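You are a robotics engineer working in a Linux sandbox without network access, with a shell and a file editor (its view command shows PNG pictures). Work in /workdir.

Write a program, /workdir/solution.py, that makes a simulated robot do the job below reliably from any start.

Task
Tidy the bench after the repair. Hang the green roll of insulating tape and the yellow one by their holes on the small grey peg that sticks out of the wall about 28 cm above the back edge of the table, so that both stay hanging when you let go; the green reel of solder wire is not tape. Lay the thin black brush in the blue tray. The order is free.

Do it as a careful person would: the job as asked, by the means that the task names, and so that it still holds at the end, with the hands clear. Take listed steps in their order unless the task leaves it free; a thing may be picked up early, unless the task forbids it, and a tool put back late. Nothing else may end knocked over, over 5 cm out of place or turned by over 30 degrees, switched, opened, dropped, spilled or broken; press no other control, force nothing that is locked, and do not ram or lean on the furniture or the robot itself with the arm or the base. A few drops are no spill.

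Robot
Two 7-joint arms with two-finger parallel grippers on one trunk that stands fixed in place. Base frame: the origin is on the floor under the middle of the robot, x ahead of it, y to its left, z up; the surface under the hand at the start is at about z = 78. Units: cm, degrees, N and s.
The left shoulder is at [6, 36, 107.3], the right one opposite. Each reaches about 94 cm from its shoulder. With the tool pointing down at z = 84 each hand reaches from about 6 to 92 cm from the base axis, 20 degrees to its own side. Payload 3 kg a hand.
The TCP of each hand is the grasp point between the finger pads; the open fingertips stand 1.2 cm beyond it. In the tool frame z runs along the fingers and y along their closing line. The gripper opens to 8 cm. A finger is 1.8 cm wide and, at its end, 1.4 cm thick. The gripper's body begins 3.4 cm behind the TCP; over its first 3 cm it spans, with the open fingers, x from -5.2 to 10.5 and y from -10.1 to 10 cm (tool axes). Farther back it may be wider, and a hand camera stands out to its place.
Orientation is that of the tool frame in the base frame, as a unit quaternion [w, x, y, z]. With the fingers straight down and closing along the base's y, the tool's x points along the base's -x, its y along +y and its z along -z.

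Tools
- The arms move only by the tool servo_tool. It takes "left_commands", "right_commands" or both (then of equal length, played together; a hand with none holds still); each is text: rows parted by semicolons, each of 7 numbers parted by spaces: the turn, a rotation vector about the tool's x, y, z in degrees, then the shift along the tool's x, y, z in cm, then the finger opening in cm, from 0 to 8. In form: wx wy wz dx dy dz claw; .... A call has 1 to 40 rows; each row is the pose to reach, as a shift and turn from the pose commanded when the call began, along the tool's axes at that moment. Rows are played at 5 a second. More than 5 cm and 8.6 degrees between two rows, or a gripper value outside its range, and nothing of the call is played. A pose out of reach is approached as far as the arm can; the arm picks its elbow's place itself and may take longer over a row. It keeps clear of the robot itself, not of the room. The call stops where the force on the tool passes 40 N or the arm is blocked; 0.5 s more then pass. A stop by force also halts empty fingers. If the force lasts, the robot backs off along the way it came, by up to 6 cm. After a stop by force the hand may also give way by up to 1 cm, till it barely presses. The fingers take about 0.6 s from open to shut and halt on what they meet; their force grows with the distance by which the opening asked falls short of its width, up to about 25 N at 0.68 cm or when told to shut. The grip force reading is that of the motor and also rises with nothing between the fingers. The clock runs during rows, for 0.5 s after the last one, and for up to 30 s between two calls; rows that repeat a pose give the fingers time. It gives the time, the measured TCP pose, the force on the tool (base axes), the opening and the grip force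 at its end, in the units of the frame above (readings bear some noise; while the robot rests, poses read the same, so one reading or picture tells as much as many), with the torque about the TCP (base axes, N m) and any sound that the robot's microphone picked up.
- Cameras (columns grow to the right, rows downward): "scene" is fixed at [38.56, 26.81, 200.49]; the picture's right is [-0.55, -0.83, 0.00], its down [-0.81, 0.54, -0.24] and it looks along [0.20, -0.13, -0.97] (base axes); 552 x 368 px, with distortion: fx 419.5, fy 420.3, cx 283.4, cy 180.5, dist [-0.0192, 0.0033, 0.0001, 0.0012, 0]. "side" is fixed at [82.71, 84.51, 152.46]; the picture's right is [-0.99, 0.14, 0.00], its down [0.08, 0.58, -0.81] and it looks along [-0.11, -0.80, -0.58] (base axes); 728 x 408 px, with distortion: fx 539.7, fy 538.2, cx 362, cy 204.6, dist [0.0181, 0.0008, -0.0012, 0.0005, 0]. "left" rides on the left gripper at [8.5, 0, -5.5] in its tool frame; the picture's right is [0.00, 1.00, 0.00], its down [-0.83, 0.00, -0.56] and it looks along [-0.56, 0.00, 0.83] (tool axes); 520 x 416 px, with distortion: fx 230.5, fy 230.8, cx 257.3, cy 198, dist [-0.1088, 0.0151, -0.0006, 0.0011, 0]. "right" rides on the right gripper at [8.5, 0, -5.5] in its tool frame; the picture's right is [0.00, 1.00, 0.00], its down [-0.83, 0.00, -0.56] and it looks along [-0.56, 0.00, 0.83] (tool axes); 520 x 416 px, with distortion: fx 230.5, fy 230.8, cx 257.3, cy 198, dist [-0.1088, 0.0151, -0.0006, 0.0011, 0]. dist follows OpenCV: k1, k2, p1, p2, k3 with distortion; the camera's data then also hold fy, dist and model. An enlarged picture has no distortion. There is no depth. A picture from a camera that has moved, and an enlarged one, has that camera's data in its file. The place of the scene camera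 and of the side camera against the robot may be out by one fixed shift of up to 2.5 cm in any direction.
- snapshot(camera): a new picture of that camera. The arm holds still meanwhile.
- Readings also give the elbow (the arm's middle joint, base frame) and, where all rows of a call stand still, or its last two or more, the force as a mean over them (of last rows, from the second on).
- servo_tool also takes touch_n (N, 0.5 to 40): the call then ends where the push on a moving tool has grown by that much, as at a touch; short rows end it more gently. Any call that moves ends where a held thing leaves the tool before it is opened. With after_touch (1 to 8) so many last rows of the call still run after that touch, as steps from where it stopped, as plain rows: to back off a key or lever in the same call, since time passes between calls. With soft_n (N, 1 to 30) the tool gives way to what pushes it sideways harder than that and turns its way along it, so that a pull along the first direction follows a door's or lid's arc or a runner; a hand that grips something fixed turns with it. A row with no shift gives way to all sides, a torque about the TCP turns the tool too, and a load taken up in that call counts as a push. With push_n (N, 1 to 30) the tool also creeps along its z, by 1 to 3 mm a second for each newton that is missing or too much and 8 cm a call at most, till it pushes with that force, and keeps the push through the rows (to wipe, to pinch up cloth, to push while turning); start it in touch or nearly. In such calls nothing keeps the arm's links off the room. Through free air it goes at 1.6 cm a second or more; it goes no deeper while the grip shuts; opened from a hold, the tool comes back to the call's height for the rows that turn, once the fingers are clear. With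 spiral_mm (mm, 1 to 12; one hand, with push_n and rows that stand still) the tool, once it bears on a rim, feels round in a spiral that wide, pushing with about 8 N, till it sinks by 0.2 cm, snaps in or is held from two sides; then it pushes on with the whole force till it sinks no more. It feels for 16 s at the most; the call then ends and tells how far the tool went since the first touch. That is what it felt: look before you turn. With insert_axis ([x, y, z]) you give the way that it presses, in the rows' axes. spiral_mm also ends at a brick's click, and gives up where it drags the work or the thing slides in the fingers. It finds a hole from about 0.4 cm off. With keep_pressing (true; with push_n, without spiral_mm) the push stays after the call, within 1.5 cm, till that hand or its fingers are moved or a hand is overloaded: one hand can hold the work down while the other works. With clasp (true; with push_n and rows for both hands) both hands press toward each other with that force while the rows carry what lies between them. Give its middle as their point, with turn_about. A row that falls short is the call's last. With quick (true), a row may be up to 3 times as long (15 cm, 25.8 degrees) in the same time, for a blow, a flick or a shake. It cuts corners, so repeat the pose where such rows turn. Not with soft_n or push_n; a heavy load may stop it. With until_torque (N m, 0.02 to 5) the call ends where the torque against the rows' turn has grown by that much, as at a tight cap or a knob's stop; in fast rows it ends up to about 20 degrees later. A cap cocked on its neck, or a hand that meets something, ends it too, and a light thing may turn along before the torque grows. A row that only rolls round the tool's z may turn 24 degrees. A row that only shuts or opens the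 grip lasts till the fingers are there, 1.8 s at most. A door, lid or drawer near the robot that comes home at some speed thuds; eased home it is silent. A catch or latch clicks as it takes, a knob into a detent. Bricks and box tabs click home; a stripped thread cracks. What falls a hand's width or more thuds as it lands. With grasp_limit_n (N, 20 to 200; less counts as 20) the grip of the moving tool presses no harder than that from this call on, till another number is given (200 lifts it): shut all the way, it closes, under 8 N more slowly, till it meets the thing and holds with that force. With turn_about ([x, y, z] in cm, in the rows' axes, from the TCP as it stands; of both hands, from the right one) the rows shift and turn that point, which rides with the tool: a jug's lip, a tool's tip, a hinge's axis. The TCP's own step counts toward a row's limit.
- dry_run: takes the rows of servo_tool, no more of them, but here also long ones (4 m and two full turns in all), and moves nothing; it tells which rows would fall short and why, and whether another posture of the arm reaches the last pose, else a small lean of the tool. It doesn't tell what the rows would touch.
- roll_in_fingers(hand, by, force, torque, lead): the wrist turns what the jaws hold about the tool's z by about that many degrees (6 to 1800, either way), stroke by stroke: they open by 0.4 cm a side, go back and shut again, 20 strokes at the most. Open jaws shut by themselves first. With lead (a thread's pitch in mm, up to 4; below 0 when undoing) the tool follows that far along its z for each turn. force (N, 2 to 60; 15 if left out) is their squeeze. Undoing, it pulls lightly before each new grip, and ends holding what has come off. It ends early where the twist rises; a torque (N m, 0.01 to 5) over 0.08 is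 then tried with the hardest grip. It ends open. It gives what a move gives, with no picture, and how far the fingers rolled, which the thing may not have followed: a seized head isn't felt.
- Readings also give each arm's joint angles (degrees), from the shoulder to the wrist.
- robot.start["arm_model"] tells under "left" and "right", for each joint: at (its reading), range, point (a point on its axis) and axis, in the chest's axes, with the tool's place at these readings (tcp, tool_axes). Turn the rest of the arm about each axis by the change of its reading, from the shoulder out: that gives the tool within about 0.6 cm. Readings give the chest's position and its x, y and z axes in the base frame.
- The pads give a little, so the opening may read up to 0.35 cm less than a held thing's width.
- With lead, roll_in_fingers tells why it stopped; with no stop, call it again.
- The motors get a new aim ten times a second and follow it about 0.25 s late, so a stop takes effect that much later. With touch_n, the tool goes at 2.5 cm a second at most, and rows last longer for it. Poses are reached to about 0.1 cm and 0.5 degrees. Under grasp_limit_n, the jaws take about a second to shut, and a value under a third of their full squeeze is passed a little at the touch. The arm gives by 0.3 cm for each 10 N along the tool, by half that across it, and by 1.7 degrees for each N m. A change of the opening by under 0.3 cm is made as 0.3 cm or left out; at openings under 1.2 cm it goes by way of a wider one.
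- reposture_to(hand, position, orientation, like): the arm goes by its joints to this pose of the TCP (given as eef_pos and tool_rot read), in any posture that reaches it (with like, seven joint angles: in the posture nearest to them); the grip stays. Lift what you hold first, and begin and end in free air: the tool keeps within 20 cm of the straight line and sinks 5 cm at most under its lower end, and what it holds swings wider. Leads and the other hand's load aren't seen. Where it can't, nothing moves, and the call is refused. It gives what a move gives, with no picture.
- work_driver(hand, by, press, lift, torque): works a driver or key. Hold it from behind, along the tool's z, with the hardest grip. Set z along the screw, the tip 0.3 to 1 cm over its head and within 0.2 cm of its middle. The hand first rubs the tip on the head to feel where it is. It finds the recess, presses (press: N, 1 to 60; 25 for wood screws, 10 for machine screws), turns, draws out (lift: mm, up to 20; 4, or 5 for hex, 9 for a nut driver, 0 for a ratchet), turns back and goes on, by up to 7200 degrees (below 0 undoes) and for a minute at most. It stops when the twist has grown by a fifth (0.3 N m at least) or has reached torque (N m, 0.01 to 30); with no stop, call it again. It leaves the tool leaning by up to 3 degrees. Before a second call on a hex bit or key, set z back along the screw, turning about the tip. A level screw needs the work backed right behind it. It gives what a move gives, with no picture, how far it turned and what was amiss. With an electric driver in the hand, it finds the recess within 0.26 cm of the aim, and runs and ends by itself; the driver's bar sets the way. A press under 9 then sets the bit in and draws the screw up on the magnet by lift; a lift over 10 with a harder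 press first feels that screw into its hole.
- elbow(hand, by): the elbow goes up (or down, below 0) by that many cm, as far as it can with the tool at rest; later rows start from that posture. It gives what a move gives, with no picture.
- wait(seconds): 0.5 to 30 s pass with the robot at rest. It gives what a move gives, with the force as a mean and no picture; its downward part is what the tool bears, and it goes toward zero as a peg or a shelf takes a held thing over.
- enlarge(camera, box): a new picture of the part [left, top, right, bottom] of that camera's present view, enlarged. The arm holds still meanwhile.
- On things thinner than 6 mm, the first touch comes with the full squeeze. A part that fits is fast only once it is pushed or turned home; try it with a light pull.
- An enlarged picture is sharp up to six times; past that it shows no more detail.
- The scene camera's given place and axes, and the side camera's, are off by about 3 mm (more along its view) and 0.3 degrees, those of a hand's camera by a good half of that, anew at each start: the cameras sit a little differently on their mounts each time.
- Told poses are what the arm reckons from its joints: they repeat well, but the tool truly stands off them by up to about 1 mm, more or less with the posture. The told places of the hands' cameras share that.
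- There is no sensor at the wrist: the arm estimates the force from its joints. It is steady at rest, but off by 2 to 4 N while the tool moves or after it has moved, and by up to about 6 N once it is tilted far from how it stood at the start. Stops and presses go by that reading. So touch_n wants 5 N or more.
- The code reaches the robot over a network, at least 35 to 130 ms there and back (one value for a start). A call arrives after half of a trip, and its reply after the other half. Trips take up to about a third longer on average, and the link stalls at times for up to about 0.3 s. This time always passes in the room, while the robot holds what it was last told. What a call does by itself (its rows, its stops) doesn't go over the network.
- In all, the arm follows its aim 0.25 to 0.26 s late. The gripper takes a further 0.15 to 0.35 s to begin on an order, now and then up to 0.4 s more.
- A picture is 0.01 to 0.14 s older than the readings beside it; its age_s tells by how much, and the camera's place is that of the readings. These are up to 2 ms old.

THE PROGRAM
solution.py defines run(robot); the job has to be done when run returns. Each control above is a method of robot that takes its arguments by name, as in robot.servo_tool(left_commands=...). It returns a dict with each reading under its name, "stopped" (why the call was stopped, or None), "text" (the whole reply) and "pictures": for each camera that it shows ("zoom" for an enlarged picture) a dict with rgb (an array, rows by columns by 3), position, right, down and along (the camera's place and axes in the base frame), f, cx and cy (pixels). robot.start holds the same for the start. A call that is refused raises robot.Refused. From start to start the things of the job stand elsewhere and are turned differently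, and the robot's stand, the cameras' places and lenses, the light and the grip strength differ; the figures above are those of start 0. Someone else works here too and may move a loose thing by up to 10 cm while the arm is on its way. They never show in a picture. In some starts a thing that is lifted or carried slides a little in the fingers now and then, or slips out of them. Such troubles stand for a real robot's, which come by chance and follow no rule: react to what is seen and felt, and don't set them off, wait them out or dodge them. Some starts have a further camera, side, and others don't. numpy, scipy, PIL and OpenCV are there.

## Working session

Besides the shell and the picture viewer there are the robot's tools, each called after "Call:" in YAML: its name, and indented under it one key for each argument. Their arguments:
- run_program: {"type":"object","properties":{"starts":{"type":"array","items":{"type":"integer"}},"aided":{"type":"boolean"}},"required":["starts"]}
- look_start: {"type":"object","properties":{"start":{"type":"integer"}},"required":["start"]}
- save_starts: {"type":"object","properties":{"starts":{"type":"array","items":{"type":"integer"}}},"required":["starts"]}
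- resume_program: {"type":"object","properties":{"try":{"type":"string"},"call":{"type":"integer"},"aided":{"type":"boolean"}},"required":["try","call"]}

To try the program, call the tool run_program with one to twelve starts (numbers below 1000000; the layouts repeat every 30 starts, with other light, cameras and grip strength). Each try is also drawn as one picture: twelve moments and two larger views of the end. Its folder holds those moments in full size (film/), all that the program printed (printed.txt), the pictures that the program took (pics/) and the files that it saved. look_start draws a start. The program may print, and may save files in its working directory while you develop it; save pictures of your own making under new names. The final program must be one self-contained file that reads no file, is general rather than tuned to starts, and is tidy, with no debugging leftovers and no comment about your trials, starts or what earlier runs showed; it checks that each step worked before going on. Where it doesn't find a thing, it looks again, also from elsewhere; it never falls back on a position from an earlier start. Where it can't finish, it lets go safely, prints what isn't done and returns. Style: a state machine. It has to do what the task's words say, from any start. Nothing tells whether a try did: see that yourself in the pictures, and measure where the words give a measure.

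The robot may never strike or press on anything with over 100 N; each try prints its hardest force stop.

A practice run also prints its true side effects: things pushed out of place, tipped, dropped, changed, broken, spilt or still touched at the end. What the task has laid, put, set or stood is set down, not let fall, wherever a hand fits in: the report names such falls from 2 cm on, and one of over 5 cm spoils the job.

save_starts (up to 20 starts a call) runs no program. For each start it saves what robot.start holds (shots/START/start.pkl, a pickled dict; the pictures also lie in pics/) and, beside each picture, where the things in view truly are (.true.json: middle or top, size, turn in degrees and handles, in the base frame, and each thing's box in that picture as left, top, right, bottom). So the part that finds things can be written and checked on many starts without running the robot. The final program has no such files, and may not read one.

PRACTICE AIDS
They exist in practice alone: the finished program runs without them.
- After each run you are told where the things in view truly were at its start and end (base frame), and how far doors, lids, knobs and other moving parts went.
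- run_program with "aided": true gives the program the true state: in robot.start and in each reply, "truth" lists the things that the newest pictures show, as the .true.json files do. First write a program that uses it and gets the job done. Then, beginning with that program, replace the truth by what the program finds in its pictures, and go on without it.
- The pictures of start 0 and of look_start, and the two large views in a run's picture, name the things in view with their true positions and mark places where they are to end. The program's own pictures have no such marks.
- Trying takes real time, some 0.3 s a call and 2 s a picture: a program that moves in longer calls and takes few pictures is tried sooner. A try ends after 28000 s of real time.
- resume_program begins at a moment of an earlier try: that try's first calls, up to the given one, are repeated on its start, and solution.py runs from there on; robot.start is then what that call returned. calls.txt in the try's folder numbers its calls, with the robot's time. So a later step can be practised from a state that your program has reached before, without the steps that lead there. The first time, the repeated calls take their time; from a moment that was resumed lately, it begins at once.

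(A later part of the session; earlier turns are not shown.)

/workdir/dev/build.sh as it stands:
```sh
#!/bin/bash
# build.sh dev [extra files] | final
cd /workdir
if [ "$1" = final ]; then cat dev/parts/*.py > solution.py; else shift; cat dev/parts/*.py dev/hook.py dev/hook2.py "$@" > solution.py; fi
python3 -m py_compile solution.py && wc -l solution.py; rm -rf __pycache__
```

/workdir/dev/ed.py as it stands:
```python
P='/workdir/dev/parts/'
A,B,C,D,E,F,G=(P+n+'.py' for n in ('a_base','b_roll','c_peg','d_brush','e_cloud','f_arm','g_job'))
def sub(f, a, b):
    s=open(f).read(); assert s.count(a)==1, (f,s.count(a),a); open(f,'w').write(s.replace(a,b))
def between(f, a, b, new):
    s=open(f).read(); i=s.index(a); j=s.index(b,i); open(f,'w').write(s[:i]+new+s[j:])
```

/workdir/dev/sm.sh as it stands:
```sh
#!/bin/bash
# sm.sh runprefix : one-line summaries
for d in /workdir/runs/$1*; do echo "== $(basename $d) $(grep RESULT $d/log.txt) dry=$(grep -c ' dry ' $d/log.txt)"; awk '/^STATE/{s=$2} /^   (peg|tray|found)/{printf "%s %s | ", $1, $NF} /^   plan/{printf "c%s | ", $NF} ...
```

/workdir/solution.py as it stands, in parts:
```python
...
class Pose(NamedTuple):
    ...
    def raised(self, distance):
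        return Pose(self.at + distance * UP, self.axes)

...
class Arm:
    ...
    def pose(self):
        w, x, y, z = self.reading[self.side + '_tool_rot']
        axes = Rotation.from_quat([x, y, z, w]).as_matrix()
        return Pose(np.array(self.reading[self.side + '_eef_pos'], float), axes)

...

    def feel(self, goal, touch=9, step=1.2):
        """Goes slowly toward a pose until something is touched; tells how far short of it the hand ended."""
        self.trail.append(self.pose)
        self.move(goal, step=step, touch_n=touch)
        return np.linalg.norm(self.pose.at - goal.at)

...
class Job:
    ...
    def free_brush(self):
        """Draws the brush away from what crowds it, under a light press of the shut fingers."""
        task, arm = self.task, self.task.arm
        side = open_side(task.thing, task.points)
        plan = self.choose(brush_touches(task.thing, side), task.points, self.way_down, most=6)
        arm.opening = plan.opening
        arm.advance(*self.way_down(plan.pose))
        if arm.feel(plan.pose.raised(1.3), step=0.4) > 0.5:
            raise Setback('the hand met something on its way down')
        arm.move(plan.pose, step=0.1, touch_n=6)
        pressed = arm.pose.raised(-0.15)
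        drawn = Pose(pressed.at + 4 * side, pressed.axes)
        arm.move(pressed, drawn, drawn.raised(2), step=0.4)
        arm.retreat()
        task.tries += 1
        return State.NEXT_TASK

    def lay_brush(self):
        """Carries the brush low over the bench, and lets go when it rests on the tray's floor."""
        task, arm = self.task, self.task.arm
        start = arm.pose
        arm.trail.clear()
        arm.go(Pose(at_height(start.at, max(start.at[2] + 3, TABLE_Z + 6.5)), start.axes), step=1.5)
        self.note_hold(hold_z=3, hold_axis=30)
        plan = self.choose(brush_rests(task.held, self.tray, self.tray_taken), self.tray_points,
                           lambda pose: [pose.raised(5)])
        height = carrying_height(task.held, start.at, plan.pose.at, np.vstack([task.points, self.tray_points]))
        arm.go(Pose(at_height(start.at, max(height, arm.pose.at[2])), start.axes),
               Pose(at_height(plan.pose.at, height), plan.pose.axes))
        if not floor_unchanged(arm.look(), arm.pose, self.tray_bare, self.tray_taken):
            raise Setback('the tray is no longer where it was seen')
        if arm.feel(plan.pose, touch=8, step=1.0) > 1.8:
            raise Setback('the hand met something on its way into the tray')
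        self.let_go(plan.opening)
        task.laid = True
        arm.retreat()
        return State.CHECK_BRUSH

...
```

Call:
run_program:
  starts: [60,62,64,65,67,73,74,76,78,79]
  aided: true

```text
start 60: the program ran to its end; ended at 179 s after 142 calls; force stops 0; side effects: none; picture: runs/021_start60/film.png
truly, at the start (base frame, cm): insulating tape middle [74.5, 26.5, 78.9], turned -90.0 degrees; tape peg top [101.0, 35.0, 106.5], turned -90.0 degrees; insulating tape middle [66.5, 26.0, 78.9], turned -90.0 degrees; anti-static brush middle [36.5, 3.8, 78.7], turned -157.0 degrees; parts tray top [32.0, -27.0, 78.3], turned 0.0 degrees; heating plate middle [56.0, 43.5, 81.5], turned -90.0 degrees; heating plate dial middle [48.6, 37.3, 81.1], turned to 0.0 degrees (shut 0.0, open 270.0); cell tester slider middle [52.3, 29.3, 80.7], slid to -0.0 (shut 0.0, open 0.4); cell tester middle [50.5, 26.5, 79.4], turned -90.0 degrees; triple-a cell middle [57.8, 26.5, 78.9], turned -90.0 degrees; triple-a cell middle [59.5, 26.5, 78.9], turned -90.0 degrees; triple-a cell middle [61.2, 26.5, 78.9], turned -90.0 degrees; cell dish middle [59.5, 26.5, 78.7], turned -90.0 degrees; spray bottle trigger middle [92.5, 50.6, 100.5], turned to -0.0 degrees (shut 0.0, open 20.0); press crank middle [81.5, 59.9, 90.2], turned to 0.0 degrees (shut 0.0, open 1440.0); ultrasonic bath lid middle [57.6, 75.0, 90.1], turned to -0.0 degrees (shut 0.0, open 105.0)
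truly, at the end (base frame, cm): insulating tape middle [102.2, 35.0, 104.7], turned 83.0 degrees; tape peg top [101.0, 35.0, 106.5], turned -90.0 degrees; insulating tape middle [100.1, 35.0, 104.9], turned 75.0 degrees; anti-static brush middle [36.8, -25.7, 79.1], turned -90.0 degrees; parts tray top [32.0, -27.0, 78.3], turned 0.0 degrees; heating plate dial middle [48.6, 37.3, 81.1], turned to 0.0 degrees (shut 0.0, open 270.0); heating plate middle [56.0, 43.5, 81.5], turned -90.0 degrees; soldering iron middle [62.4, -48.5, 82.1], turned 90.0 degrees; charger start key middle [47.3, -36.3, 79.7], slid to -0.0 (shut 0.0, open 0.2); battery charger middle [53.5, -33.5, 79.9], turned -90.0 degrees; cell tester slider middle [52.3, 29.3, 80.7], slid to -0.0 (shut 0.0, open 0.4); soldering iron lead middle [58.8, -42.6, 78.8]; cell tester middle [50.5, 26.5, 79.4], turned -90.0 degrees; soldering iron stand middle [60.8, -48.5, 80.8], turned 90.0 degrees; triple-a cell middle [57.8, 26.5, 78.9], turned -90.0 degrees; spare phone battery middle [50.0, -24.4, 78.2], turned -88.0 degrees
truly, parts that move: heating plate dial turns from 0 (shut) to 270 (open) degrees: 0 at the start, 0 to 0 on the way, 0 at the end; cell tester slider slides from 0 (shut) to 4 (open) mm: -0 at the start, -0 to -0 on the way, -0 at the end; spray bottle trigger turns from 0 (shut) to 20 (open) degrees: -0 at the start, -0 to -0 on the way, -0 at the end; press crank turns from 0 (shut) to 1440 (open) degrees: 0 at the start, 0 to 0 on the way, 0 at the end; ultrasonic bath lid turns from 0 (shut) to 105 (open) degrees: -0 at the start, -0 to -0 on the way, -0 at the end; charger start key slides from 0 (shut) to 2 (open) mm: -0 at the start, -0 to -0 on the way, -0 at the end; label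 printer key slides from 0 (shut) to 2 (open) mm: -0 at the start, -0 to -0 on the way, -0 at the end; remote power key slides from 0 (shut) to 1 (open) mm: -0 at the start, -0 to -0 on the way, -0 at the end

start 62: the program ran to its end; ended at 178 s after 142 calls; force stops 0; side effects: none; picture: runs/021_start62/film.png
truly, at the start (base frame, cm): insulating tape middle [74.5, 21.5, 78.9], turned -90.0 degrees; tape peg top [101.0, 30.0, 106.5], turned -90.0 degrees; insulating tape middle [66.5, 21.0, 78.9], turned -90.0 degrees; anti-static brush middle [30.3, -11.9, 78.7], turned -13.0 degrees; parts tray top [32.0, -32.0, 78.3], turned 0.0 degrees; heating plate dial middle [48.6, 32.3, 81.1], turned to 0.0 degrees (shut 0.0, open 270.0); heating plate middle [56.0, 38.5, 81.5], turned -90.0 degrees; cell tester slider middle [52.3, 24.3, 80.7], slid to -0.0 (shut 0.0, open 0.4); triple-a cell middle [57.8, 21.5, 78.9], turned -90.0 degrees; cell tester middle [50.5, 21.5, 79.4], turned -90.0 degrees; triple-a cell middle [59.5, 21.5, 78.9], turned -90.0 degrees; triple-a cell middle [61.2, 21.5, 78.9], turned -90.0 degrees; cell dish middle [59.5, 21.5, 78.7], turned -90.0 degrees; remote last key middle [52.7, -8.0, 79.7], slid to -0.0 (shut 0.0, open 0.1); remote number zero key middle [52.5, -6.4, 79.7], slid to -0.0 (shut 0.0, open 0.1); remote list key middle [52.3, -4.8, 79.7], slid to -0.0 (shut 0.0, open 0.1)
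truly, at the end (base frame, cm): insulating tape middle [102.3, 30.0, 104.7], turned 82.0 degrees; tape peg top [101.0, 30.0, 106.5], turned -90.0 degrees; insulating tape middle [100.1, 29.9, 104.9], turned 82.0 degrees; anti-static brush middle [37.0, -31.4, 79.1], turned 90.0 degrees; parts tray top [32.0, -32.0, 78.3], turned 0.0 degrees; heating plate middle [56.0, 38.5, 81.5], turned -90.0 degrees; charger start key middle [47.3, -41.3, 79.7], slid to -0.0 (shut 0.0, open 0.2); battery charger middle [53.5, -38.5, 79.9], turned -90.0 degrees; soldering iron middle [62.4, -53.5, 82.1], turned 90.0 degrees; soldering iron lead middle [58.8, -47.6, 78.8]; cell tester slider middle [52.3, 24.3, 80.7], slid to -0.0 (shut 0.0, open 0.4); ultrasonic bath lid middle [57.6, 70.0, 90.1], turned to -0.0 degrees (shut 0.0, open 105.0); spare phone battery middle [50.0, -29.4, 78.2], turned -88.0 degrees; green circuit board middle [49.5, 55.5, 78.1], turned -10.0 degrees; polishing sponge middle [33.0, 50.0, 78.9]; spare phone battery middle [32.0, -37.0, 78.6], turned 2.0 degrees
truly, parts that move: heating plate dial turns from 0 (shut) to 270 (open) degrees: 0 at the start, 0 to 0 on the way, 0 at the end; cell tester slider slides from 0 (shut) to 4 (open) mm: -0 at the start, -0 to -0 on the way, -0 at the end; remote last key slides from 0 (shut) to 1 (open) mm: -0 at the start, -0 to -0 on the way, -0 at the end; remote number zero key slides from 0 (shut) to 1 (open) mm: -0 at the start, -0 to -0 on the way, -0 at the end; remote list key slides from 0 (shut) to 1 (open) mm: -0 at the start, -0 to -0 on the way, -0 at the end; charger start key slides from 0 (shut) to 2 (open) mm: -0 at the start, -0 to -0 on the way, -0 at the end; spray bottle trigger turns from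 0 (shut) to 20 (open) degrees: -0 at the start, -0 to -0 on the way, -0 at the end; press crank turns from 0 (shut) to 1440 (open) degrees: 0 at the start, 0 to 0 on the way, 0 at the end

start 64: the program ran to its end; ended at 199 s after 162 calls; force stops 0; side effects: none; picture: runs/021_start64/film.png
truly, at the start (base frame, cm): insulating tape middle [74.5, 26.5, 78.9], turned -90.0 degrees; tape peg top [101.0, 35.0, 106.5], turned -90.0 degrees; insulating tape middle [66.5, 26.0, 78.9], turned -90.0 degrees; anti-static brush middle [21.1, 12.3, 78.7], turned 83.0 degrees; parts tray top [32.0, -27.0, 78.3], turned 0.0 degrees; yellow and red screwdriver middle [58.8, 0.7, 80.8], turned -75.0 degrees; brown leather phone sleeve middle [66.6, -14.5, 78.2], turned -102.0 degrees; remote exit key middle [61.5, -2.2, 79.7], slid to -0.0 (shut 0.0, open 0.1); remote play key middle [64.2, -1.9, 79.7], slid to -0.0 (shut 0.0, open 0.1); glue spreader middle [56.8, -16.1, 78.6], turned -88.0 degrees; remote right arrow key middle [62.8, -1.4, 79.7], slid to -0.0 (shut 0.0, open 0.1); remote channel down key middle [58.5, -2.3, 79.7], slid to -0.0 (shut 0.0, open 0.1); hot-air gun middle [74.9, -5.6, 79.4], turned -90.0 degrees; remote text key middle [57.3, -2.4, 79.7], slid to -0.0 (shut 0.0, open 0.1); remote ok key middle [62.6, -0.4, 79.7], slid to -0.0 (shut 0.0, open 0.1); remote down arrow key middle [61.6, -0.5, 79.7], slid to -0.0 (shut 0.0, open 0.1)
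truly, at the end (base frame, cm): insulating tape middle [102.4, 35.0, 104.7], turned 76.0 degrees; tape peg top [101.0, 35.0, 106.5], turned -90.0 degrees; insulating tape middle [100.4, 35.0, 104.9], turned -16.0 degrees; anti-static brush middle [37.1, -26.5, 79.1], turned 90.0 degrees; parts tray top [32.0, -27.0, 78.3], turned 0.0 degrees; heating plate dial middle [48.6, 37.3, 81.1], turned to 0.0 degrees (shut 0.0, open 270.0); heating plate middle [56.0, 43.5, 81.5], turned -90.0 degrees; soldering iron middle [62.4, -48.5, 82.1], turned 90.0 degrees; charger start key middle [47.3, -36.3, 79.7], slid to -0.0 (shut 0.0, open 0.2); cell tester slider middle [52.3, 29.3, 80.7], slid to -0.0 (shut 0.0, open 0.4); battery charger middle [53.5, -33.5, 79.9], turned -90.0 degrees; soldering iron lead middle [58.8, -42.6, 78.8]; cell tester middle [50.5, 26.5, 79.4], turned -90.0 degrees; soldering iron stand middle [60.8, -48.5, 80.8], turned 90.0 degrees; triple-a cell middle [57.8, 26.5, 78.9], turned -90.0 degrees; spare phone battery middle [50.0, -24.4, 78.2], turned -88.0 degrees
truly, parts that move: remote exit key slides from 0 (shut) to 1 (open) mm: -0 at the start, -0 to -0 on the way, -0 at the end; remote play key slides from 0 (shut) to 1 (open) mm: -0 at the start, -0 to -0 on the way, -0 at the end; remote right arrow key slides from 0 (shut) to 1 (open) mm: -0 at the start, -0 to -0 on the way, -0 at the end; remote channel down key slides from 0 (shut) to 1 (open) mm: -0 at the start, -0 to -0 on the way, -0 at the end; remote text key slides from 0 (shut) to 1 (open) mm: -0 at the start, -0 to -0 on the way, -0 at the end; remote ok key slides from 0 (shut) to 1 (open) mm: -0 at the start, -0 to -0 on the way, -0 at the end; remote down arrow key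 slides from 0 (shut) to 1 (open) mm: -0 at the start, -0 to -0 on the way, -0 at the end; charger start key slides from 0 (shut) to 2 (open) mm: -0 at the start, -0 to -0 on the way, -0 at the end
Setback with the yellow roll: it is not seen to lie where it did.

start 65: the program ran to its end; ended at 182 s after 142 calls; force stops 0; side effects: none; picture: runs/021_start65/film.png
truly, at the start (base frame, cm): insulating tape middle [74.5, 26.5, 78.9], turned -90.0 degrees; tape peg top [101.0, 35.0, 106.5], turned -90.0 degrees; insulating tape middle [66.5, 26.0, 78.9], turned -90.0 degrees; anti-static brush middle [28.7, -1.7, 78.7], turned -101.0 degrees; parts tray top [32.0, -27.0, 78.3], turned 0.0 degrees; heating plate middle [56.0, 43.5, 81.5], turned -90.0 degrees; heating plate dial middle [48.6, 37.3, 81.1], turned to 0.0 degrees (shut 0.0, open 270.0); cell tester slider middle [52.3, 29.3, 80.7], slid to -0.0 (shut 0.0, open 0.4); yellow and red screwdriver middle [58.8, 0.7, 80.8], turned -75.0 degrees; remote last key middle [52.7, -3.0, 79.7], slid to -0.0 (shut 0.0, open 0.1); remote number nine key middle [53.8, -2.8, 79.7], slid to -0.0 (shut 0.0, open 0.1); remote number six key middle [54.9, -2.7, 79.7], slid to -0.0 (shut 0.0, open 0.1); remote number three key middle [56.0, -2.6, 79.7], slid to -0.0 (shut 0.0, open 0.1); glue spreader middle [56.8, -16.1, 78.6], turned -88.0 degrees; remote number zero key middle [52.5, -1.4, 79.7], slid to -0.0 (shut 0.0, open 0.1); mobile phone middle [49.7, -12.6, 78.4], turned 2.0 degrees
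truly, at the end (base frame, cm): insulating tape middle [102.3, 35.0, 104.7], turned -19.0 degrees; tape peg top [101.0, 35.0, 106.5], turned -90.0 degrees; insulating tape middle [100.1, 35.0, 104.9], turned 82.0 degrees; anti-static brush middle [36.7, -25.3, 79.1], turned -90.0 degrees; parts tray top [32.0, -27.0, 78.3], turned 0.0 degrees; heating plate middle [56.0, 43.5, 81.5], turned -90.0 degrees; soldering iron middle [62.4, -48.5, 82.1], turned 90.0 degrees; charger start key middle [47.3, -36.3, 79.7], slid to -0.0 (shut 0.0, open 0.2); battery charger middle [53.5, -33.5, 79.9], turned -90.0 degrees; cell tester slider middle [52.3, 29.3, 80.7], slid to -0.0 (shut 0.0, open 0.4); soldering iron lead middle [58.8, -42.6, 78.8]; cell tester middle [50.5, 26.5, 79.4], turned -90.0 degrees; soldering iron stand middle [60.8, -48.5, 80.8], turned 90.0 degrees; triple-a cell middle [57.8, 26.5, 78.9], turned -90.0 degrees; spare phone battery middle [50.0, -24.4, 78.2], turned -88.0 degrees; triple-a cell middle [59.5, 26.5, 78.9], turned -90.0 degrees
truly, parts that move: heating plate dial turns from 0 (shut) to 270 (open) degrees: 0 at the start, 0 to 0 on the way, 0 at the end; cell tester slider slides from 0 (shut) to 4 (open) mm: -0 at the start, -0 to -0 on the way, -0 at the end; remote last key slides from 0 (shut) to 1 (open) mm: -0 at the start, -0 to -0 on the way, -0 at the end; remote number nine key slides from 0 (shut) to 1 (open) mm: -0 at the start, -0 to -0 on the way, -0 at the end; remote number six key slides from 0 (shut) to 1 (open) mm: -0 at the start, -0 to -0 on the way, -0 at the end; remote number three key slides from 0 (shut) to 1 (open) mm: -0 at the start, -0 to -0 on the way, -0 at the end; remote number zero key slides from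 0 (shut) to 1 (open) mm: -0 at the start, -0 to -0 on the way, -0 at the end; charger start key slides from 0 (shut) to 2 (open) mm: -0 at the start, -0 to -0 on the way, -0 at the end

start 67: the program ran to its end; ended at 230 s after 175 calls; force stops 0; side effects: none; picture: runs/021_start67/film.png
truly, at the start (base frame, cm): insulating tape middle [74.6, 17.4, 78.9], turned -82.0 degrees; tape peg top [101.0, 25.0, 106.5], turned -90.0 degrees; insulating tape middle [66.5, 16.0, 78.9], turned -90.0 degrees; anti-static brush middle [26.4, 12.1, 78.7], turned -178.0 degrees; parts tray top [32.0, -37.0, 78.3], turned 0.0 degrees; spray bottle trigger middle [92.5, 40.7, 100.5], turned to -0.0 degrees (shut 0.0, open 20.0); heating plate middle [56.0, 33.5, 81.5], turned -90.0 degrees; press crank middle [81.5, 49.9, 90.2], turned to 0.0 degrees (shut 0.0, open 1440.0); ultrasonic bath lid middle [57.6, 65.0, 90.1], turned to -0.0 degrees (shut 0.0, open 105.0)
truly, at the end (base frame, cm): insulating tape middle [102.7, 25.0, 104.7], turned 84.0 degrees; tape peg top [101.0, 25.0, 106.5], turned -90.0 degrees; insulating tape middle [100.5, 25.0, 104.9], turned 70.0 degrees; anti-static brush middle [37.4, -35.7, 79.1], turned -90.0 degrees; parts tray top [32.0, -37.0, 78.3], turned 0.0 degrees; ultrasonic bath lid middle [57.6, 65.0, 90.1], turned to -0.0 degrees (shut 0.0, open 105.0); heating plate middle [56.0, 33.5, 81.5], turned -90.0 degrees; charger start key middle [47.3, -46.3, 79.7], slid to -0.0 (shut 0.0, open 0.2); battery charger middle [53.5, -43.5, 79.9], turned -90.0 degrees; heating plate dial middle [48.6, 27.3, 81.1], turned to 0.0 degrees (shut 0.0, open 270.0); spare phone battery middle [50.0, -34.4, 78.2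], turned -88.0 degrees; green circuit board middle [49.5, 50.5, 78.1], turned -10.0 degrees; soldering iron middle [62.4, -58.5, 82.1], turned 90.0 degrees; polishing sponge middle [33.0, 45.0, 78.9]; soldering iron lead middle [58.8, -52.6, 78.8]; spare phone battery middle [32.0, -42.0, 78.6], turned 2.0 degrees
truly, parts that move: spray bottle trigger turns from 0 (shut) to 20 (open) degrees: -0 at the start, -0 to -0 on the way, -0 at the end; press crank turns from 0 (shut) to 1440 (open) degrees: 0 at the start, 0 to 0 on the way, 0 at the end; ultrasonic bath lid turns from 0 (shut) to 105 (open) degrees: -0 at the start, -0 to -0 on the way, -0 at the end; charger start key slides from 0 (shut) to 2 (open) mm: -0 at the start, -0 to -0 on the way, -0 at the end; press platen slides from 0 (shut) to 24 (open) mm: 0 at the start, 0 to 0 on the way, 0 at the end; label printer key slides from 0 (shut) to 2 (open) mm: -0 at the start, -0 to -0 on the way, -0 at the end; cell tester slider slides from 0 (shut) to 4 (open) mm: -0 at the start, -0 to -0 on the way, -0 at the end; heating plate dial turns from 0 (shut) to 270 (open) degrees: 0 at the start, 0 to 0 on the way, 0 at the end
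Setback with the brush: it is not seen to lie where it did.

start 73: the program ran to its end; ended at 235 s after 188 calls; force stops 0; side effects: none; picture: runs/021_start73/film.png
truly, at the start (base frame, cm): insulating tape middle [74.9, 18.2, 78.9], turned 10.0 degrees; tape peg top [101.0, 25.0, 106.5], turned -90.0 degrees; insulating tape middle [66.5, 16.0, 78.9], turned -90.0 degrees; anti-static brush middle [28.1, -6.2, 78.7], turned -68.0 degrees; parts tray top [32.0, -37.0, 78.3], turned 0.0 degrees; yellow and red screwdriver middle [58.8, -9.3, 80.8], turned -75.0 degrees; remote last key middle [52.7, -13.0, 79.7], slid to -0.0 (shut 0.0, open 0.1); remote number zero key middle [52.5, -11.4, 79.7], slid to -0.0 (shut 0.0, open 0.1); remote number nine key middle [53.8, -12.8, 79.7], slid to -0.0 (shut 0.0, open 0.1); remote list key middle [52.3, -9.8, 79.7], slid to -0.0 (shut 0.0, open 0.1); remote number seven key middle [53.4, -9.7, 79.7], slid to -0.0 (shut 0.0, open 0.1); remote number five key middle [54.7, -11.1, 79.7], slid to -0.0 (shut 0.0, open 0.1); remote number four key middle [54.6, -9.5, 79.7], slid to -0.0 (shut 0.0, open 0.1); heating plate dial middle [48.6, 27.3, 81.1], turned to 0.0 degrees (shut 0.0, open 270.0); heating plate middle [56.0, 33.5, 81.5], turned -90.0 degrees; remote exit key middle [61.5, -12.2, 79.7], slid to -0.0 (shut 0.0, open 0.1)
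truly, at the end (base frame, cm): insulating tape middle [102.9, 25.0, 104.7], turned 90.0 degrees; tape peg top [101.0, 25.0, 106.5], turned -90.0 degrees; insulating tape middle [101.0, 25.0, 104.8], turned -83.0 degrees; anti-static brush middle [36.8, -35.8, 79.1], turned -90.0 degrees; parts tray top [32.0, -37.0, 78.3], turned 0.0 degrees; ultrasonic bath lid middle [57.6, 65.0, 90.1], turned to -0.0 degrees (shut 0.0, open 105.0); heating plate middle [56.0, 33.5, 81.5], turned -90.0 degrees; charger start key middle [47.3, -46.3, 79.7], slid to -0.0 (shut 0.0, open 0.2); battery charger middle [53.5, -43.5, 79.9], turned -90.0 degrees; heating plate dial middle [48.6, 27.3, 81.1], turned to 0.0 degrees (shut 0.0, open 270.0); spare phone battery middle [50.0, -34.4, 78.2], turned -88.0 degrees; soldering iron middle [62.4, -58.5, 82.1], turned 90.0 degrees; polishing sponge middle [33.0, 45.0, 78.9]; soldering iron lead middle [58.8, -52.6, 78.8]; spare phone battery middle [32.0, -42.0, 78.6], turned 2.0 degrees; parts tray middle [32.0, -37.0, 80.0], turned 0.0 degrees
truly, parts that move: remote last key slides from 0 (shut) to 1 (open) mm: -0 at the start, -0 to -0 on the way, -0 at the end; remote number zero key slides from 0 (shut) to 1 (open) mm: -0 at the start, -0 to -0 on the way, -0 at the end; remote number nine key slides from 0 (shut) to 1 (open) mm: -0 at the start, -0 to -0 on the way, -0 at the end; remote list key slides from 0 (shut) to 1 (open) mm: -0 at the start, -0 to -0 on the way, -0 at the end; remote number seven key slides from 0 (shut) to 1 (open) mm: -0 at the start, -0 to -0 on the way, -0 at the end; remote number five key slides from 0 (shut) to 1 (open) mm: -0 at the start, -0 to -0 on the way, -0 at the end; remote number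 four key slides from 0 (shut) to 1 (open) mm: -0 at the start, -0 to -0 on the way, -0 at the end; heating plate dial turns from 0 (shut) to 270 (open) degrees: 0 at the start, 0 to 0 on the way, 0 at the end
Setback with the green roll: it is not seen to lie where it did.
Setback with the yellow roll: stopped in row 5 (left hand): the held thing left the tool.

start 74: the program ran to its end; ended at 201 s after 162 calls; force stops 0; side effects: none; picture: runs/021_start74/film.png
truly, at the start (base frame, cm): insulating tape middle [74.8, 25.2, 78.9], turned 14.0 degrees; tape peg top [101.0, 35.0, 106.5], turned -90.0 degrees; insulating tape middle [66.5, 26.0, 78.9], turned -90.0 degrees; anti-static brush middle [34.7, 13.8, 78.7], turned 85.0 degrees; parts tray top [32.0, -27.0, 78.3], turned 0.0 degrees; yellow and red screwdriver middle [58.8, 0.7, 80.8], turned -75.0 degrees; remote number three key middle [56.0, -2.6, 79.7], slid to -0.0 (shut 0.0, open 0.1); remote number six key middle [54.9, -2.7, 79.7], slid to -0.0 (shut 0.0, open 0.1); remote channel down key middle [58.5, -2.3, 79.7], slid to -0.0 (shut 0.0, open 0.1); remote number nine key middle [53.8, -2.8, 79.7], slid to -0.0 (shut 0.0, open 0.1); remote last key middle [52.7, -3.0, 79.7], slid to -0.0 (shut 0.0, open 0.1); remote exit key middle [61.5, -2.2, 79.7], slid to -0.0 (shut 0.0, open 0.1); remote number two key middle [55.9, -1.0, 79.7], slid to -0.0 (shut 0.0, open 0.1); remote number five key middle [54.7, -1.1, 79.7], slid to -0.0 (shut 0.0, open 0.1); remote number eight key middle [53.6, -1.2, 79.7], slid to -0.0 (shut 0.0, open 0.1); remote number zero key middle [52.5, -1.4, 79.7], slid to -0.0 (shut 0.0, open 0.1)
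truly, at the end (base frame, cm): insulating tape middle [102.5, 35.0, 104.7], turned 92.0 degrees; tape peg top [101.0, 35.0, 106.5], turned -90.0 degrees; insulating tape middle [100.3, 35.0, 104.9], turned 89.0 degrees; anti-static brush middle [37.4, -26.7, 79.1], turned 90.0 degrees; parts tray top [32.0, -27.0, 78.3], turned 0.0 degrees; heating plate dial middle [48.6, 37.3, 81.1], turned to 0.0 degrees (shut 0.0, open 270.0); heating plate middle [56.0, 43.5, 81.5], turned -90.0 degrees; soldering iron middle [62.4, -48.5, 82.1], turned 90.0 degrees; charger start key middle [47.3, -36.3, 79.7], slid to -0.0 (shut 0.0, open 0.2); cell tester slider middle [52.3, 29.3, 80.7], slid to -0.0 (shut 0.0, open 0.4); battery charger middle [53.5, -33.5, 79.9], turned -90.0 degrees; soldering iron lead middle [58.8, -42.6, 78.8]; cell tester middle [50.5, 26.5, 79.4], turned -90.0 degrees; soldering iron stand middle [60.8, -48.5, 80.8], turned 90.0 degrees; triple-a cell middle [57.8, 26.5, 78.9], turned -90.0 degrees; spare phone battery middle [50.0, -24.4, 78.2], turned -88.0 degrees
truly, parts that move: remote number three key slides from 0 (shut) to 1 (open) mm: -0 at the start, -0 to -0 on the way, -0 at the end; remote number six key slides from 0 (shut) to 1 (open) mm: -0 at the start, -0 to -0 on the way, -0 at the end; remote channel down key slides from 0 (shut) to 1 (open) mm: -0 at the start, -0 to -0 on the way, -0 at the end; remote number nine key slides from 0 (shut) to 1 (open) mm: -0 at the start, -0 to -0 on the way, -0 at the end; remote last key slides from 0 (shut) to 1 (open) mm: -0 at the start, -0 to -0 on the way, -0 at the end; remote exit key slides from 0 (shut) to 1 (open) mm: -0 at the start, -0 to -0 on the way, -0 at the end; remote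 number two key slides from 0 (shut) to 1 (open) mm: -0 at the start, -0 to -0 on the way, -0 at the end; remote number five key slides from 0 (shut) to 1 (open) mm: -0 at the start, -0 to -0 on the way, -0 at the end
Setback with the yellow roll: it is not seen to lie where it did.

start 76: the program ran to its end; ended at 207 s after 166 calls; force stops 0; side effects: none; picture: runs/021_start76/film.png
truly, at the start (base frame, cm): insulating tape middle [74.5, 16.5, 78.9], turned -90.0 degrees; tape peg top [101.0, 25.0, 106.5], turned -90.0 degrees; insulating tape middle [66.5, 16.0, 78.9], turned -90.0 degrees; anti-static brush middle [35.2, 0.8, 78.7], turned -133.0 degrees; parts tray top [32.0, -37.0, 78.3], turned 0.0 degrees; yellow and red screwdriver middle [58.8, -9.3, 80.8], turned -75.0 degrees; remote text key middle [57.3, -12.4, 79.7], slid to -0.0 (shut 0.0, open 0.1); remote number three key middle [56.0, -12.6, 79.7], slid to -0.0 (shut 0.0, open 0.1); remote channel down key middle [58.5, -12.2, 79.7], slid to -0.0 (shut 0.0, open 0.1); remote number six key middle [54.9, -12.7, 79.7], slid to -0.0 (shut 0.0, open 0.1); remote mute key middle [57.1, -10.8, 79.7], slid to -0.0 (shut 0.0, open 0.1); remote number two key middle [55.9, -11.0, 79.7], slid to -0.0 (shut 0.0, open 0.1); remote number five key middle [54.7, -11.1, 79.7], slid to -0.0 (shut 0.0, open 0.1); remote number nine key middle [53.8, -12.8, 79.7], slid to -0.0 (shut 0.0, open 0.1); remote subtitle key middle [56.9, -9.2, 79.7], slid to -0.0 (shut 0.0, open 0.1); remote number eight key middle [53.6, -11.2, 79.7], slid to -0.0 (shut 0.0, open 0.1)
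truly, at the end (base frame, cm): insulating tape middle [102.9, 25.0, 104.7], turned 49.0 degrees; tape peg top [101.0, 25.0, 106.5], turned -90.0 degrees; insulating tape middle [100.5, 25.0, 104.9], turned -76.0 degrees; anti-static brush middle [36.8, -35.8, 79.1], turned -90.0 degrees; parts tray top [32.0, -37.0, 78.3], turned 0.0 degrees; ultrasonic bath lid middle [57.6, 65.0, 90.1], turned to -0.0 degrees (shut 0.0, open 105.0); heating plate middle [56.0, 33.5, 81.5], turned -90.0 degrees; charger start key middle [47.3, -46.3, 79.7], slid to -0.0 (shut 0.0, open 0.2); battery charger middle [53.5, -43.5, 79.9], turned -90.0 degrees; heating plate dial middle [48.6, 27.3, 81.1], turned to 0.0 degrees (shut 0.0, open 270.0); spare phone battery middle [50.0, -34.4, 78.2], turned -88.0 degrees; green circuit board middle [49.5, 50.5, 78.1], turned -10.0 degrees; soldering iron middle [62.4, -58.5, 82.1], turned 90.0 degrees; polishing sponge middle [33.0, 45.0, 78.9]; soldering iron lead middle [58.8, -52.6, 78.8]; spare phone battery middle [32.0, -42.0, 78.6], turned 2.0 degrees
truly, parts that move: remote text key slides from 0 (shut) to 1 (open) mm: -0 at the start, -0 to -0 on the way, -0 at the end; remote number three key slides from 0 (shut) to 1 (open) mm: -0 at the start, -0 to -0 on the way, -0 at the end; remote channel down key slides from 0 (shut) to 1 (open) mm: -0 at the start, -0 to -0 on the way, -0 at the end; remote number six key slides from 0 (shut) to 1 (open) mm: -0 at the start, -0 to -0 on the way, -0 at the end; remote mute key slides from 0 (shut) to 1 (open) mm: -0 at the start, -0 to -0 on the way, -0 at the end; remote number two key slides from 0 (shut) to 1 (open) mm: -0 at the start, -0 to -0 on the way, -0 at the end; remote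 number five key slides from 0 (shut) to 1 (open) mm: -0 at the start, -0 to -0 on the way, -0 at the end; remote number nine key slides from 0 (shut) to 1 (open) mm: -0 at the start, -0 to -0 on the way, -0 at the end
Setback with the yellow roll: stopped in row 5 (left hand): the held thing left the tool.

start 78: the program ran to its end; ended at 215 s after 163 calls; force stops 1, the hardest at 47 N; side effects: none; picture: runs/021_start78/film.png
truly, at the start (base frame, cm): insulating tape middle [74.8, 19.2, 78.9], turned 168.0 degrees; tape peg top [101.0, 25.0, 106.5], turned -90.0 degrees; insulating tape middle [66.5, 16.0, 78.9], turned -90.0 degrees; anti-static brush middle [33.6, 1.0, 78.7], turned 117.0 degrees; parts tray top [32.0, -37.0, 78.3], turned 0.0 degrees; heating plate dial middle [48.6, 27.3, 81.1], turned to 0.0 degrees (shut 0.0, open 270.0); heating plate middle [56.0, 33.5, 81.5], turned -90.0 degrees; cell tester slider middle [52.3, 19.3, 80.7], slid to -0.0 (shut 0.0, open 0.4)
truly, at the end (base frame, cm): insulating tape middle [102.2, 25.0, 104.7], turned -91.0 degrees; tape peg top [101.0, 25.0, 106.5], turned -90.0 degrees; insulating tape middle [100.1, 25.0, 104.9], turned 88.0 degrees; anti-static brush middle [36.9, -36.9, 79.1], turned 90.0 degrees; parts tray top [32.0, -37.0, 78.3], turned 0.0 degrees; ultrasonic bath lid middle [57.6, 65.0, 90.1], turned to -0.0 degrees (shut 0.0, open 105.0); heating plate middle [56.0, 33.5, 81.5], turned -90.0 degrees; charger start key middle [47.3, -46.3, 79.7], slid to -0.0 (shut 0.0, open 0.2); battery charger middle [53.5, -43.5, 79.9], turned -90.0 degrees; heating plate dial middle [48.6, 27.3, 81.1], turned to 0.0 degrees (shut 0.0, open 270.0); spare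 phone battery middle [50.0, -34.4, 78.2], turned -88.0 degrees; green circuit board middle [49.5, 50.5, 78.1], turned -10.0 degrees; soldering iron middle [62.4, -58.5, 82.1], turned 90.0 degrees; polishing sponge middle [33.0, 45.0, 78.9]; soldering iron lead middle [58.8, -52.6, 78.8]; spare phone battery middle [32.0, -42.0, 78.6], turned 2.0 degrees
truly, parts that move: heating plate dial turns from 0 (shut) to 270 (open) degrees: 0 at the start, 0 to 0 on the way, 0 at the end; cell tester slider slides from 0 (shut) to 4 (open) mm: -0 at the start, -0 to -0 on the way, -0 at the end; spray bottle trigger turns from 0 (shut) to 20 (open) degrees: -0 at the start, -0 to -0 on the way, -0 at the end; press crank turns from 0 (shut) to 1440 (open) degrees: 0 at the start, 0 to 0 on the way, 0 at the end; press platen slides from 0 (shut) to 24 (open) mm: 0 at the start, 0 to 0 on the way, 0 at the end; label printer key slides from 0 (shut) to 2 (open) mm: -0 at the start, -0 to -0 on the way, -0 at the end; remote power key slides from 0 (shut) to 1 (open) mm: -0 at the start, -0 to -0 on the way, -0 at the end; remote news key slides from 0 (shut) to 1 (open) mm: -0 at the start, -0 to -0 on the way, -0 at the end
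Setback with the yellow roll: it is not seen to lie where it did.

start 79: the program ran to its end; ended at 186 s after 142 calls; force stops 0; side effects: none; picture: runs/021_start79/film.png
truly, at the start (base frame, cm): insulating tape middle [74.5, 16.5, 78.9], turned -90.0 degrees; tape peg top [101.0, 25.0, 106.5], turned -90.0 degrees; insulating tape middle [66.5, 16.0, 78.9], turned -90.0 degrees; anti-static brush middle [38.8, 6.6, 78.7], turned -154.0 degrees; parts tray top [32.0, -37.0, 78.3], turned 0.0 degrees; heating plate middle [56.0, 33.5, 81.5], turned -90.0 degrees
truly, at the end (base frame, cm): insulating tape middle [102.3, 24.9, 104.7], turned 23.0 degrees; tape peg top [101.0, 25.0, 106.5], turned -90.0 degrees; insulating tape middle [100.2, 25.0, 104.9], turned 72.0 degrees; anti-static brush middle [37.4, -35.5, 79.1], turned -90.0 degrees; parts tray top [32.0, -37.0, 78.3], turned 0.0 degrees; ultrasonic bath lid middle [57.6, 65.0, 90.1], turned to -0.0 degrees (shut 0.0, open 105.0); heating plate middle [56.0, 33.5, 81.5], turned -90.0 degrees; charger start key middle [47.3, -46.3, 79.7], slid to -0.0 (shut 0.0, open 0.2); battery charger middle [53.5, -43.5, 79.9], turned -90.0 degrees; heating plate dial middle [48.6, 27.3, 81.1], turned to 0.0 degrees (shut 0.0, open 270.0); spare phone battery middle [50.0, -34.4, 78.2], turned -88.0 degrees; soldering iron middle [62.4, -58.5, 82.1], turned 90.0 degrees; polishing sponge middle [33.0, 45.0, 78.9]; soldering iron lead middle [58.8, -52.6, 78.8]; spare phone battery middle [32.0, -42.0, 78.6], turned 2.0 degrees; parts tray middle [32.0, -37.0, 80.0], turned 0.0 degrees
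truly, parts that move: spray bottle trigger turns from 0 (shut) to 20 (open) degrees: -0 at the start, -0 to -0 on the way, -0 at the end; press crank turns from 0 (shut) to 1440 (open) degrees: 0 at the start, 0 to 0 on the way, 0 at the end; press platen slides from 0 (shut) to 24 (open) mm: 0 at the start, 0 to 0 on the way, 0 at the end; label printer key slides from 0 (shut) to 2 (open) mm: -0 at the start, -0 to -0 on the way, -0 at the end; cell tester slider slides from 0 (shut) to 4 (open) mm: -0 at the start, -0 to -0 on the way, -0 at the end; remote power key slides from 0 (shut) to 1 (open) mm: -0 at the start, -0 to -0 on the way, -0 at the end; heating plate dial turns from 0 (shut) to 270 (open) degrees: 0 at the start, 0 to 0 on the way, 0 at the end; ultrasonic bath lid turns from 0 (shut) to 105 (open) degrees: -0 at the start, -0 to -0 on the way, -0 at the end
```

```bash
cd /workdir; dev/sm.sh 021 | cut -c1-260; grep -B7 -A1 SETBACK runs/021_start78/log.txt | cut -c1-190; grep -h "servo.*held thing left" runs/021_*/log.txt | cut -c1-70
```

```text
== 021_start60 RESULT [(True, 0), (True, 0), (True, 0)] dry=0
peg 0.86 | found 1.0 | c-0.03 | 1.0 1.0 1.0 0.98 0.87 found 0.99 | c0.97 | 0.96 0.9 0.75 0.92 0.85 tray 0.84 | found 0.91 | c0.13 | 1.0 0.95 0.76 c0.48 | 
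== 021_start62 RESULT [(True, 0), (True, 0), (True, 0)] dry=0
peg 0.92 | found 1.0 | c-0.04 | 0.98 1.0 1.0 0.94 0.88 found 0.98 | c-0.05 | 0.95 0.96 0.98 0.89 0.83 tray 0.81 | found 0.87 | c0.19 | 0.9 0.55 0.52 c0.41 | 
== 021_start64 RESULT [(True, 0), (True, 1), (True, 0)] dry=0
peg 0.91 | found 1.0 | c-0.03 | 0.97 0.98 0.94 1.0 0.92 found 0.98 | c0.09 | 0.94 0.03 !! found 1.0 | c-0.03 | 1.0 1.0 0.94 0.92 0.87 tray 0.85 | found 1.0 | c0.03 | 1.0 1.0 0.85 c0.41 | 
== 021_start65 RESULT [(True, 0), (True, 0), (True, 0)] dry=0
peg 0.91 | found 1.0 | c-0.03 | 1.0 1.0 0.94 1.0 0.93 found 1.0 | c0.18 | 0.94 0.9 0.73 0.97 0.89 tray 0.85 | found 0.98 | c0.1 | 1.0 0.97 1.0 c0.32 | 
== 021_start67 RESULT [(True, 0), (True, 0), (True, 1)] dry=0
peg 0.91 | found 1.0 | c-0.05 | 1.0 1.0 1.0 0.94 0.9 found 0.97 | c-0.04 | 0.96 0.98 1.0 0.94 0.9 tray 0.86 | found 0.92 | c0.2 | 0.98 0.0 !! tray 0.87 | found 0.99 | c0.21 | 0.92 0.94 0.96 c0.43 | 
== 021_start73 RESULT [(True, 1), (True, 1), (True, 0)] dry=1
peg 0.9 | found 1.0 | c0.14 | 0.97 0.95 !! found 1.0 | c0.02 | 0.98 1.0 1.0 1.0 0.88 found 0.93 | c-0.04 | 0.91 0.9 !! found 0.97 | c1.94 | 1.0 0.93 1.0 0.93 0.9 tray 0.84 | found 0.9 | c0.53 | 1.0 1.0 1.0 c0.5 | 
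== 021_start74 RESULT [(True, 0), (True, 1), (True, 0)] dry=0
peg 0.94 | found 1.0 | c-0.03 | 1.0 0.99 1.0 1.0 0.93 found 0.99 | c0.15 | 0.92 0.0 !! found 1.0 | c0.15 | 0.9 0.95 0.98 1.0 0.92 tray 0.87 | found 0.98 | c0.07 | 1.0 1.0 0.87 c0.36 | 
== 021_start76 RESULT [(True, 0), (True, 1), (True, 0)] dry=0
peg 0.94 | found 1.0 | c-0.0 | 0.98 1.0 1.0 0.94 0.88 found 0.99 | c0.52 | 0.97 0.95 !! found 1.0 | c1.79 | 1.0 0.93 1.0 0.93 0.81 tray 0.84 | found 1.0 | c0.18 | 1.0 1.0 0.87 c0.41 | 
== 021_start78 RESULT [(True, 0), (True, 1), (True, 0)] dry=1
peg 0.91 | found 1.0 | c-0.04 | 0.97 1.0 1.0 1.0 0.93 found 0.96 | c-0.04 | 0.93 0.03 !! found 0.97 | c0.46 | 0.91 0.82 0.93 1.0 0.91 tray 0.8 | found 0.93 | c0.33 | 1.0 0.98 1.0 c0.38 | 
== 021_start79 RESULT [(True, 0), (True, 0), (True, 0)] dry=0
peg 0.9 | found 1.0 | c-0.05 | 0.98 1.0 1.0 0.94 0.88 found 0.98 | c-0.03 | 0.92 0.94 1.0 0.94 0.86 tray 0.79 | found 0.94 | c0.33 | 1.0 0.92 0.94 c0.47 | 
   plan [66.36 16.18 79.4 ] yaw -15 z [-0. -0. -1.] 8.0 cost -0.04
  #70 servo l 84.0 [66.35, 16.09, 94.44] w 8.01 [16, 23, 2, 107, -1, 50, 4] F [-0.2, -2.4, -0.1] 
  #71 servo l 85.4 [66.42, 16.2, 88.44] w 8.01 [16, 28, 2, 108, -1, 44, 4] F [-2.1, -1.5, 0.7] 
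   see [66.59 16.18 78.82] [ 0. -0.  1.] 0.93 tool [-0.14  0.08  9.62]
  #73 servo l 89.9 [66.46, 16.18, 79.31] w 8.01 [16, 39, 2, 106, -2, 35, 4] F [-1.3, 1.8, 0.3] 
      truth insu[74.4, 13.5, 78.9]/-91/0
   see [68.47 14.64 78.9 ] [ 0. -0.  1.] 0.03 tool [-2.35 -0.96  0.4 ]
!! SETBACK GRIP_ROLL it is not seen to lie where it did
STATE recover the yellow roll
  #96 servo l 111.2 [66.63, 15.86, 87.63] w 0.06 [16, 30, 2, 107, -1, 
  #76 servo l 88.9 [66.46, 15.98, 88.01] w 0.85 [17, 29, 2, 107, -1, 4
```

```bash
cd /workdir; grep -n "passed its limit" runs/021_start78/log.txt | cut -c1-220; grep -B9 -A8 "passed its limit" runs/021_start78/log.txt | cut -c1-150; grep " dry " runs/021_start7[38]/log.txt | cut -c1-260
```

```text
175:  #156 servo r 205.8 [36.98, -36.17, 79.85] w 0.87 [0, 5, 0, 171, 1, 5, -91] F [0.8, -0.8, -0.1] stopped in row 6 (right hand): the force on the tool passed its limit at 47 N (the readings are from after the stops so
STATE lay_brush the brush
  #150 servo r 197.8 [33.2, 1.55, 84.49] w 0.87 [29, 12, 24, 144, -11, 25, -54] F [1.1, -1.2, -0.5] 
      truth anti[33.5, 1.0, 83.8]/116/0
   see [33.51  0.68 83.94] [-0.44  0.9   0.02] 1.0 tool [0.92 0.11 0.55]
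  #152 dry right hand would fall short: row 1, 2 (row 1: the arm would meet the robot's body; short by 4.2 cm and 18.0 degrees; another posture of the
   plan [ 36.95 -36.15  79.65] yaw 90 z [ 0.  0. -1.] 1.9 cost 0.38
  #154 servo r 202.5 [36.86, -36.15, 84.85] w 0.87 [0, -10, 0, 172, -1, 18, -90] F [0.2, 0.8, -0.7] 
      truth anti[36.9, -36.8, 84.1]/90/1 part[32.0, -37.0, 80.0]/0/0
      truth anti[36.9, -36.9, 84.1]/90/1
  #156 servo r 205.8 [36.98, -36.17, 79.85] w 0.87 [0, 5, 0, 171, 1, 5, -91] F [0.8, -0.8, -0.1] stopped in row 6 (right hand): the force on the tool 
      truth anti[37.0, -36.9, 79.1]/90/0
  #157 servo r 206.8 [36.97, -36.18, 79.83] w 1.88 [0, 5, 0, 171, 1, 5, -91] F [0.7, -1.1, -0.1]  stops so far: 1, the hardest at 47 N
      truth anti[36.9, -36.9, 79.1]/90/0
  #158 servo r 208.1 [36.85, -36.14, 84.82] w 1.88 [0, -10, 0, 172, -1, 18, -90] F [1.4, -0.8, -1.6]  stops so far: 1, the hardest at 47 N
STATE check_brush the brush
  #159 servo r 211.5 [35.17, -36.94, 102.25] w 7.98 [-15, -33, 13, 155, 6, 75, -8] F [1.1, -0.7, -1.5]  stops so far: 1, the hardest at 47 N
STATE next_task the brush
STATE finish the brush
runs/021_start73/log.txt:  #176 dry right hand would fall short: row 1, 2 (row 1: the arm would meet the robot's body; short by 3.7 cm and 19.0 degrees; another posture of the arm reaches the last pose)
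runs/021_start78/log.txt:  #152 dry right hand would fall short: row 1, 2 (row 1: the arm would meet the robot's body; short by 4.2 cm and 18.0 degrees; another posture of the arm reaches the last pose)
```

```bash
cd /workdir; cat > /tmp/e.py <<'EOF'
exec(open('/workdir/dev/ed.py').read())
sub(F, 'def feel(self, goal, touch=9, step=1.2):', 'def feel(self, goal, touch=9, step=0.4):')
sub(G, 'arm.feel(plan.pose, touch=8, step=1.0) > 1.8', 'arm.feel(plan.pose, touch=8, step=0.23) > 1.8')
sub(G, 'arm.feel(plan.pose.raised(1.3), step=0.4)', 'arm.feel(plan.pose.raised(1.3))')
EOF
python3 /tmp/e.py; dev/build.sh final; awk 'length>120' solution.py; grep -nE "open\(|pickle|truth|_log|print\(" solution.py; cp solution.py dev/final_v1.py
```

```text
1443 solution.py
1055:        print(f'Setback with {task.name}: {setback}.')
1213:                print(f'Not done: {task.name} is not put away ({task.trouble}).')
```

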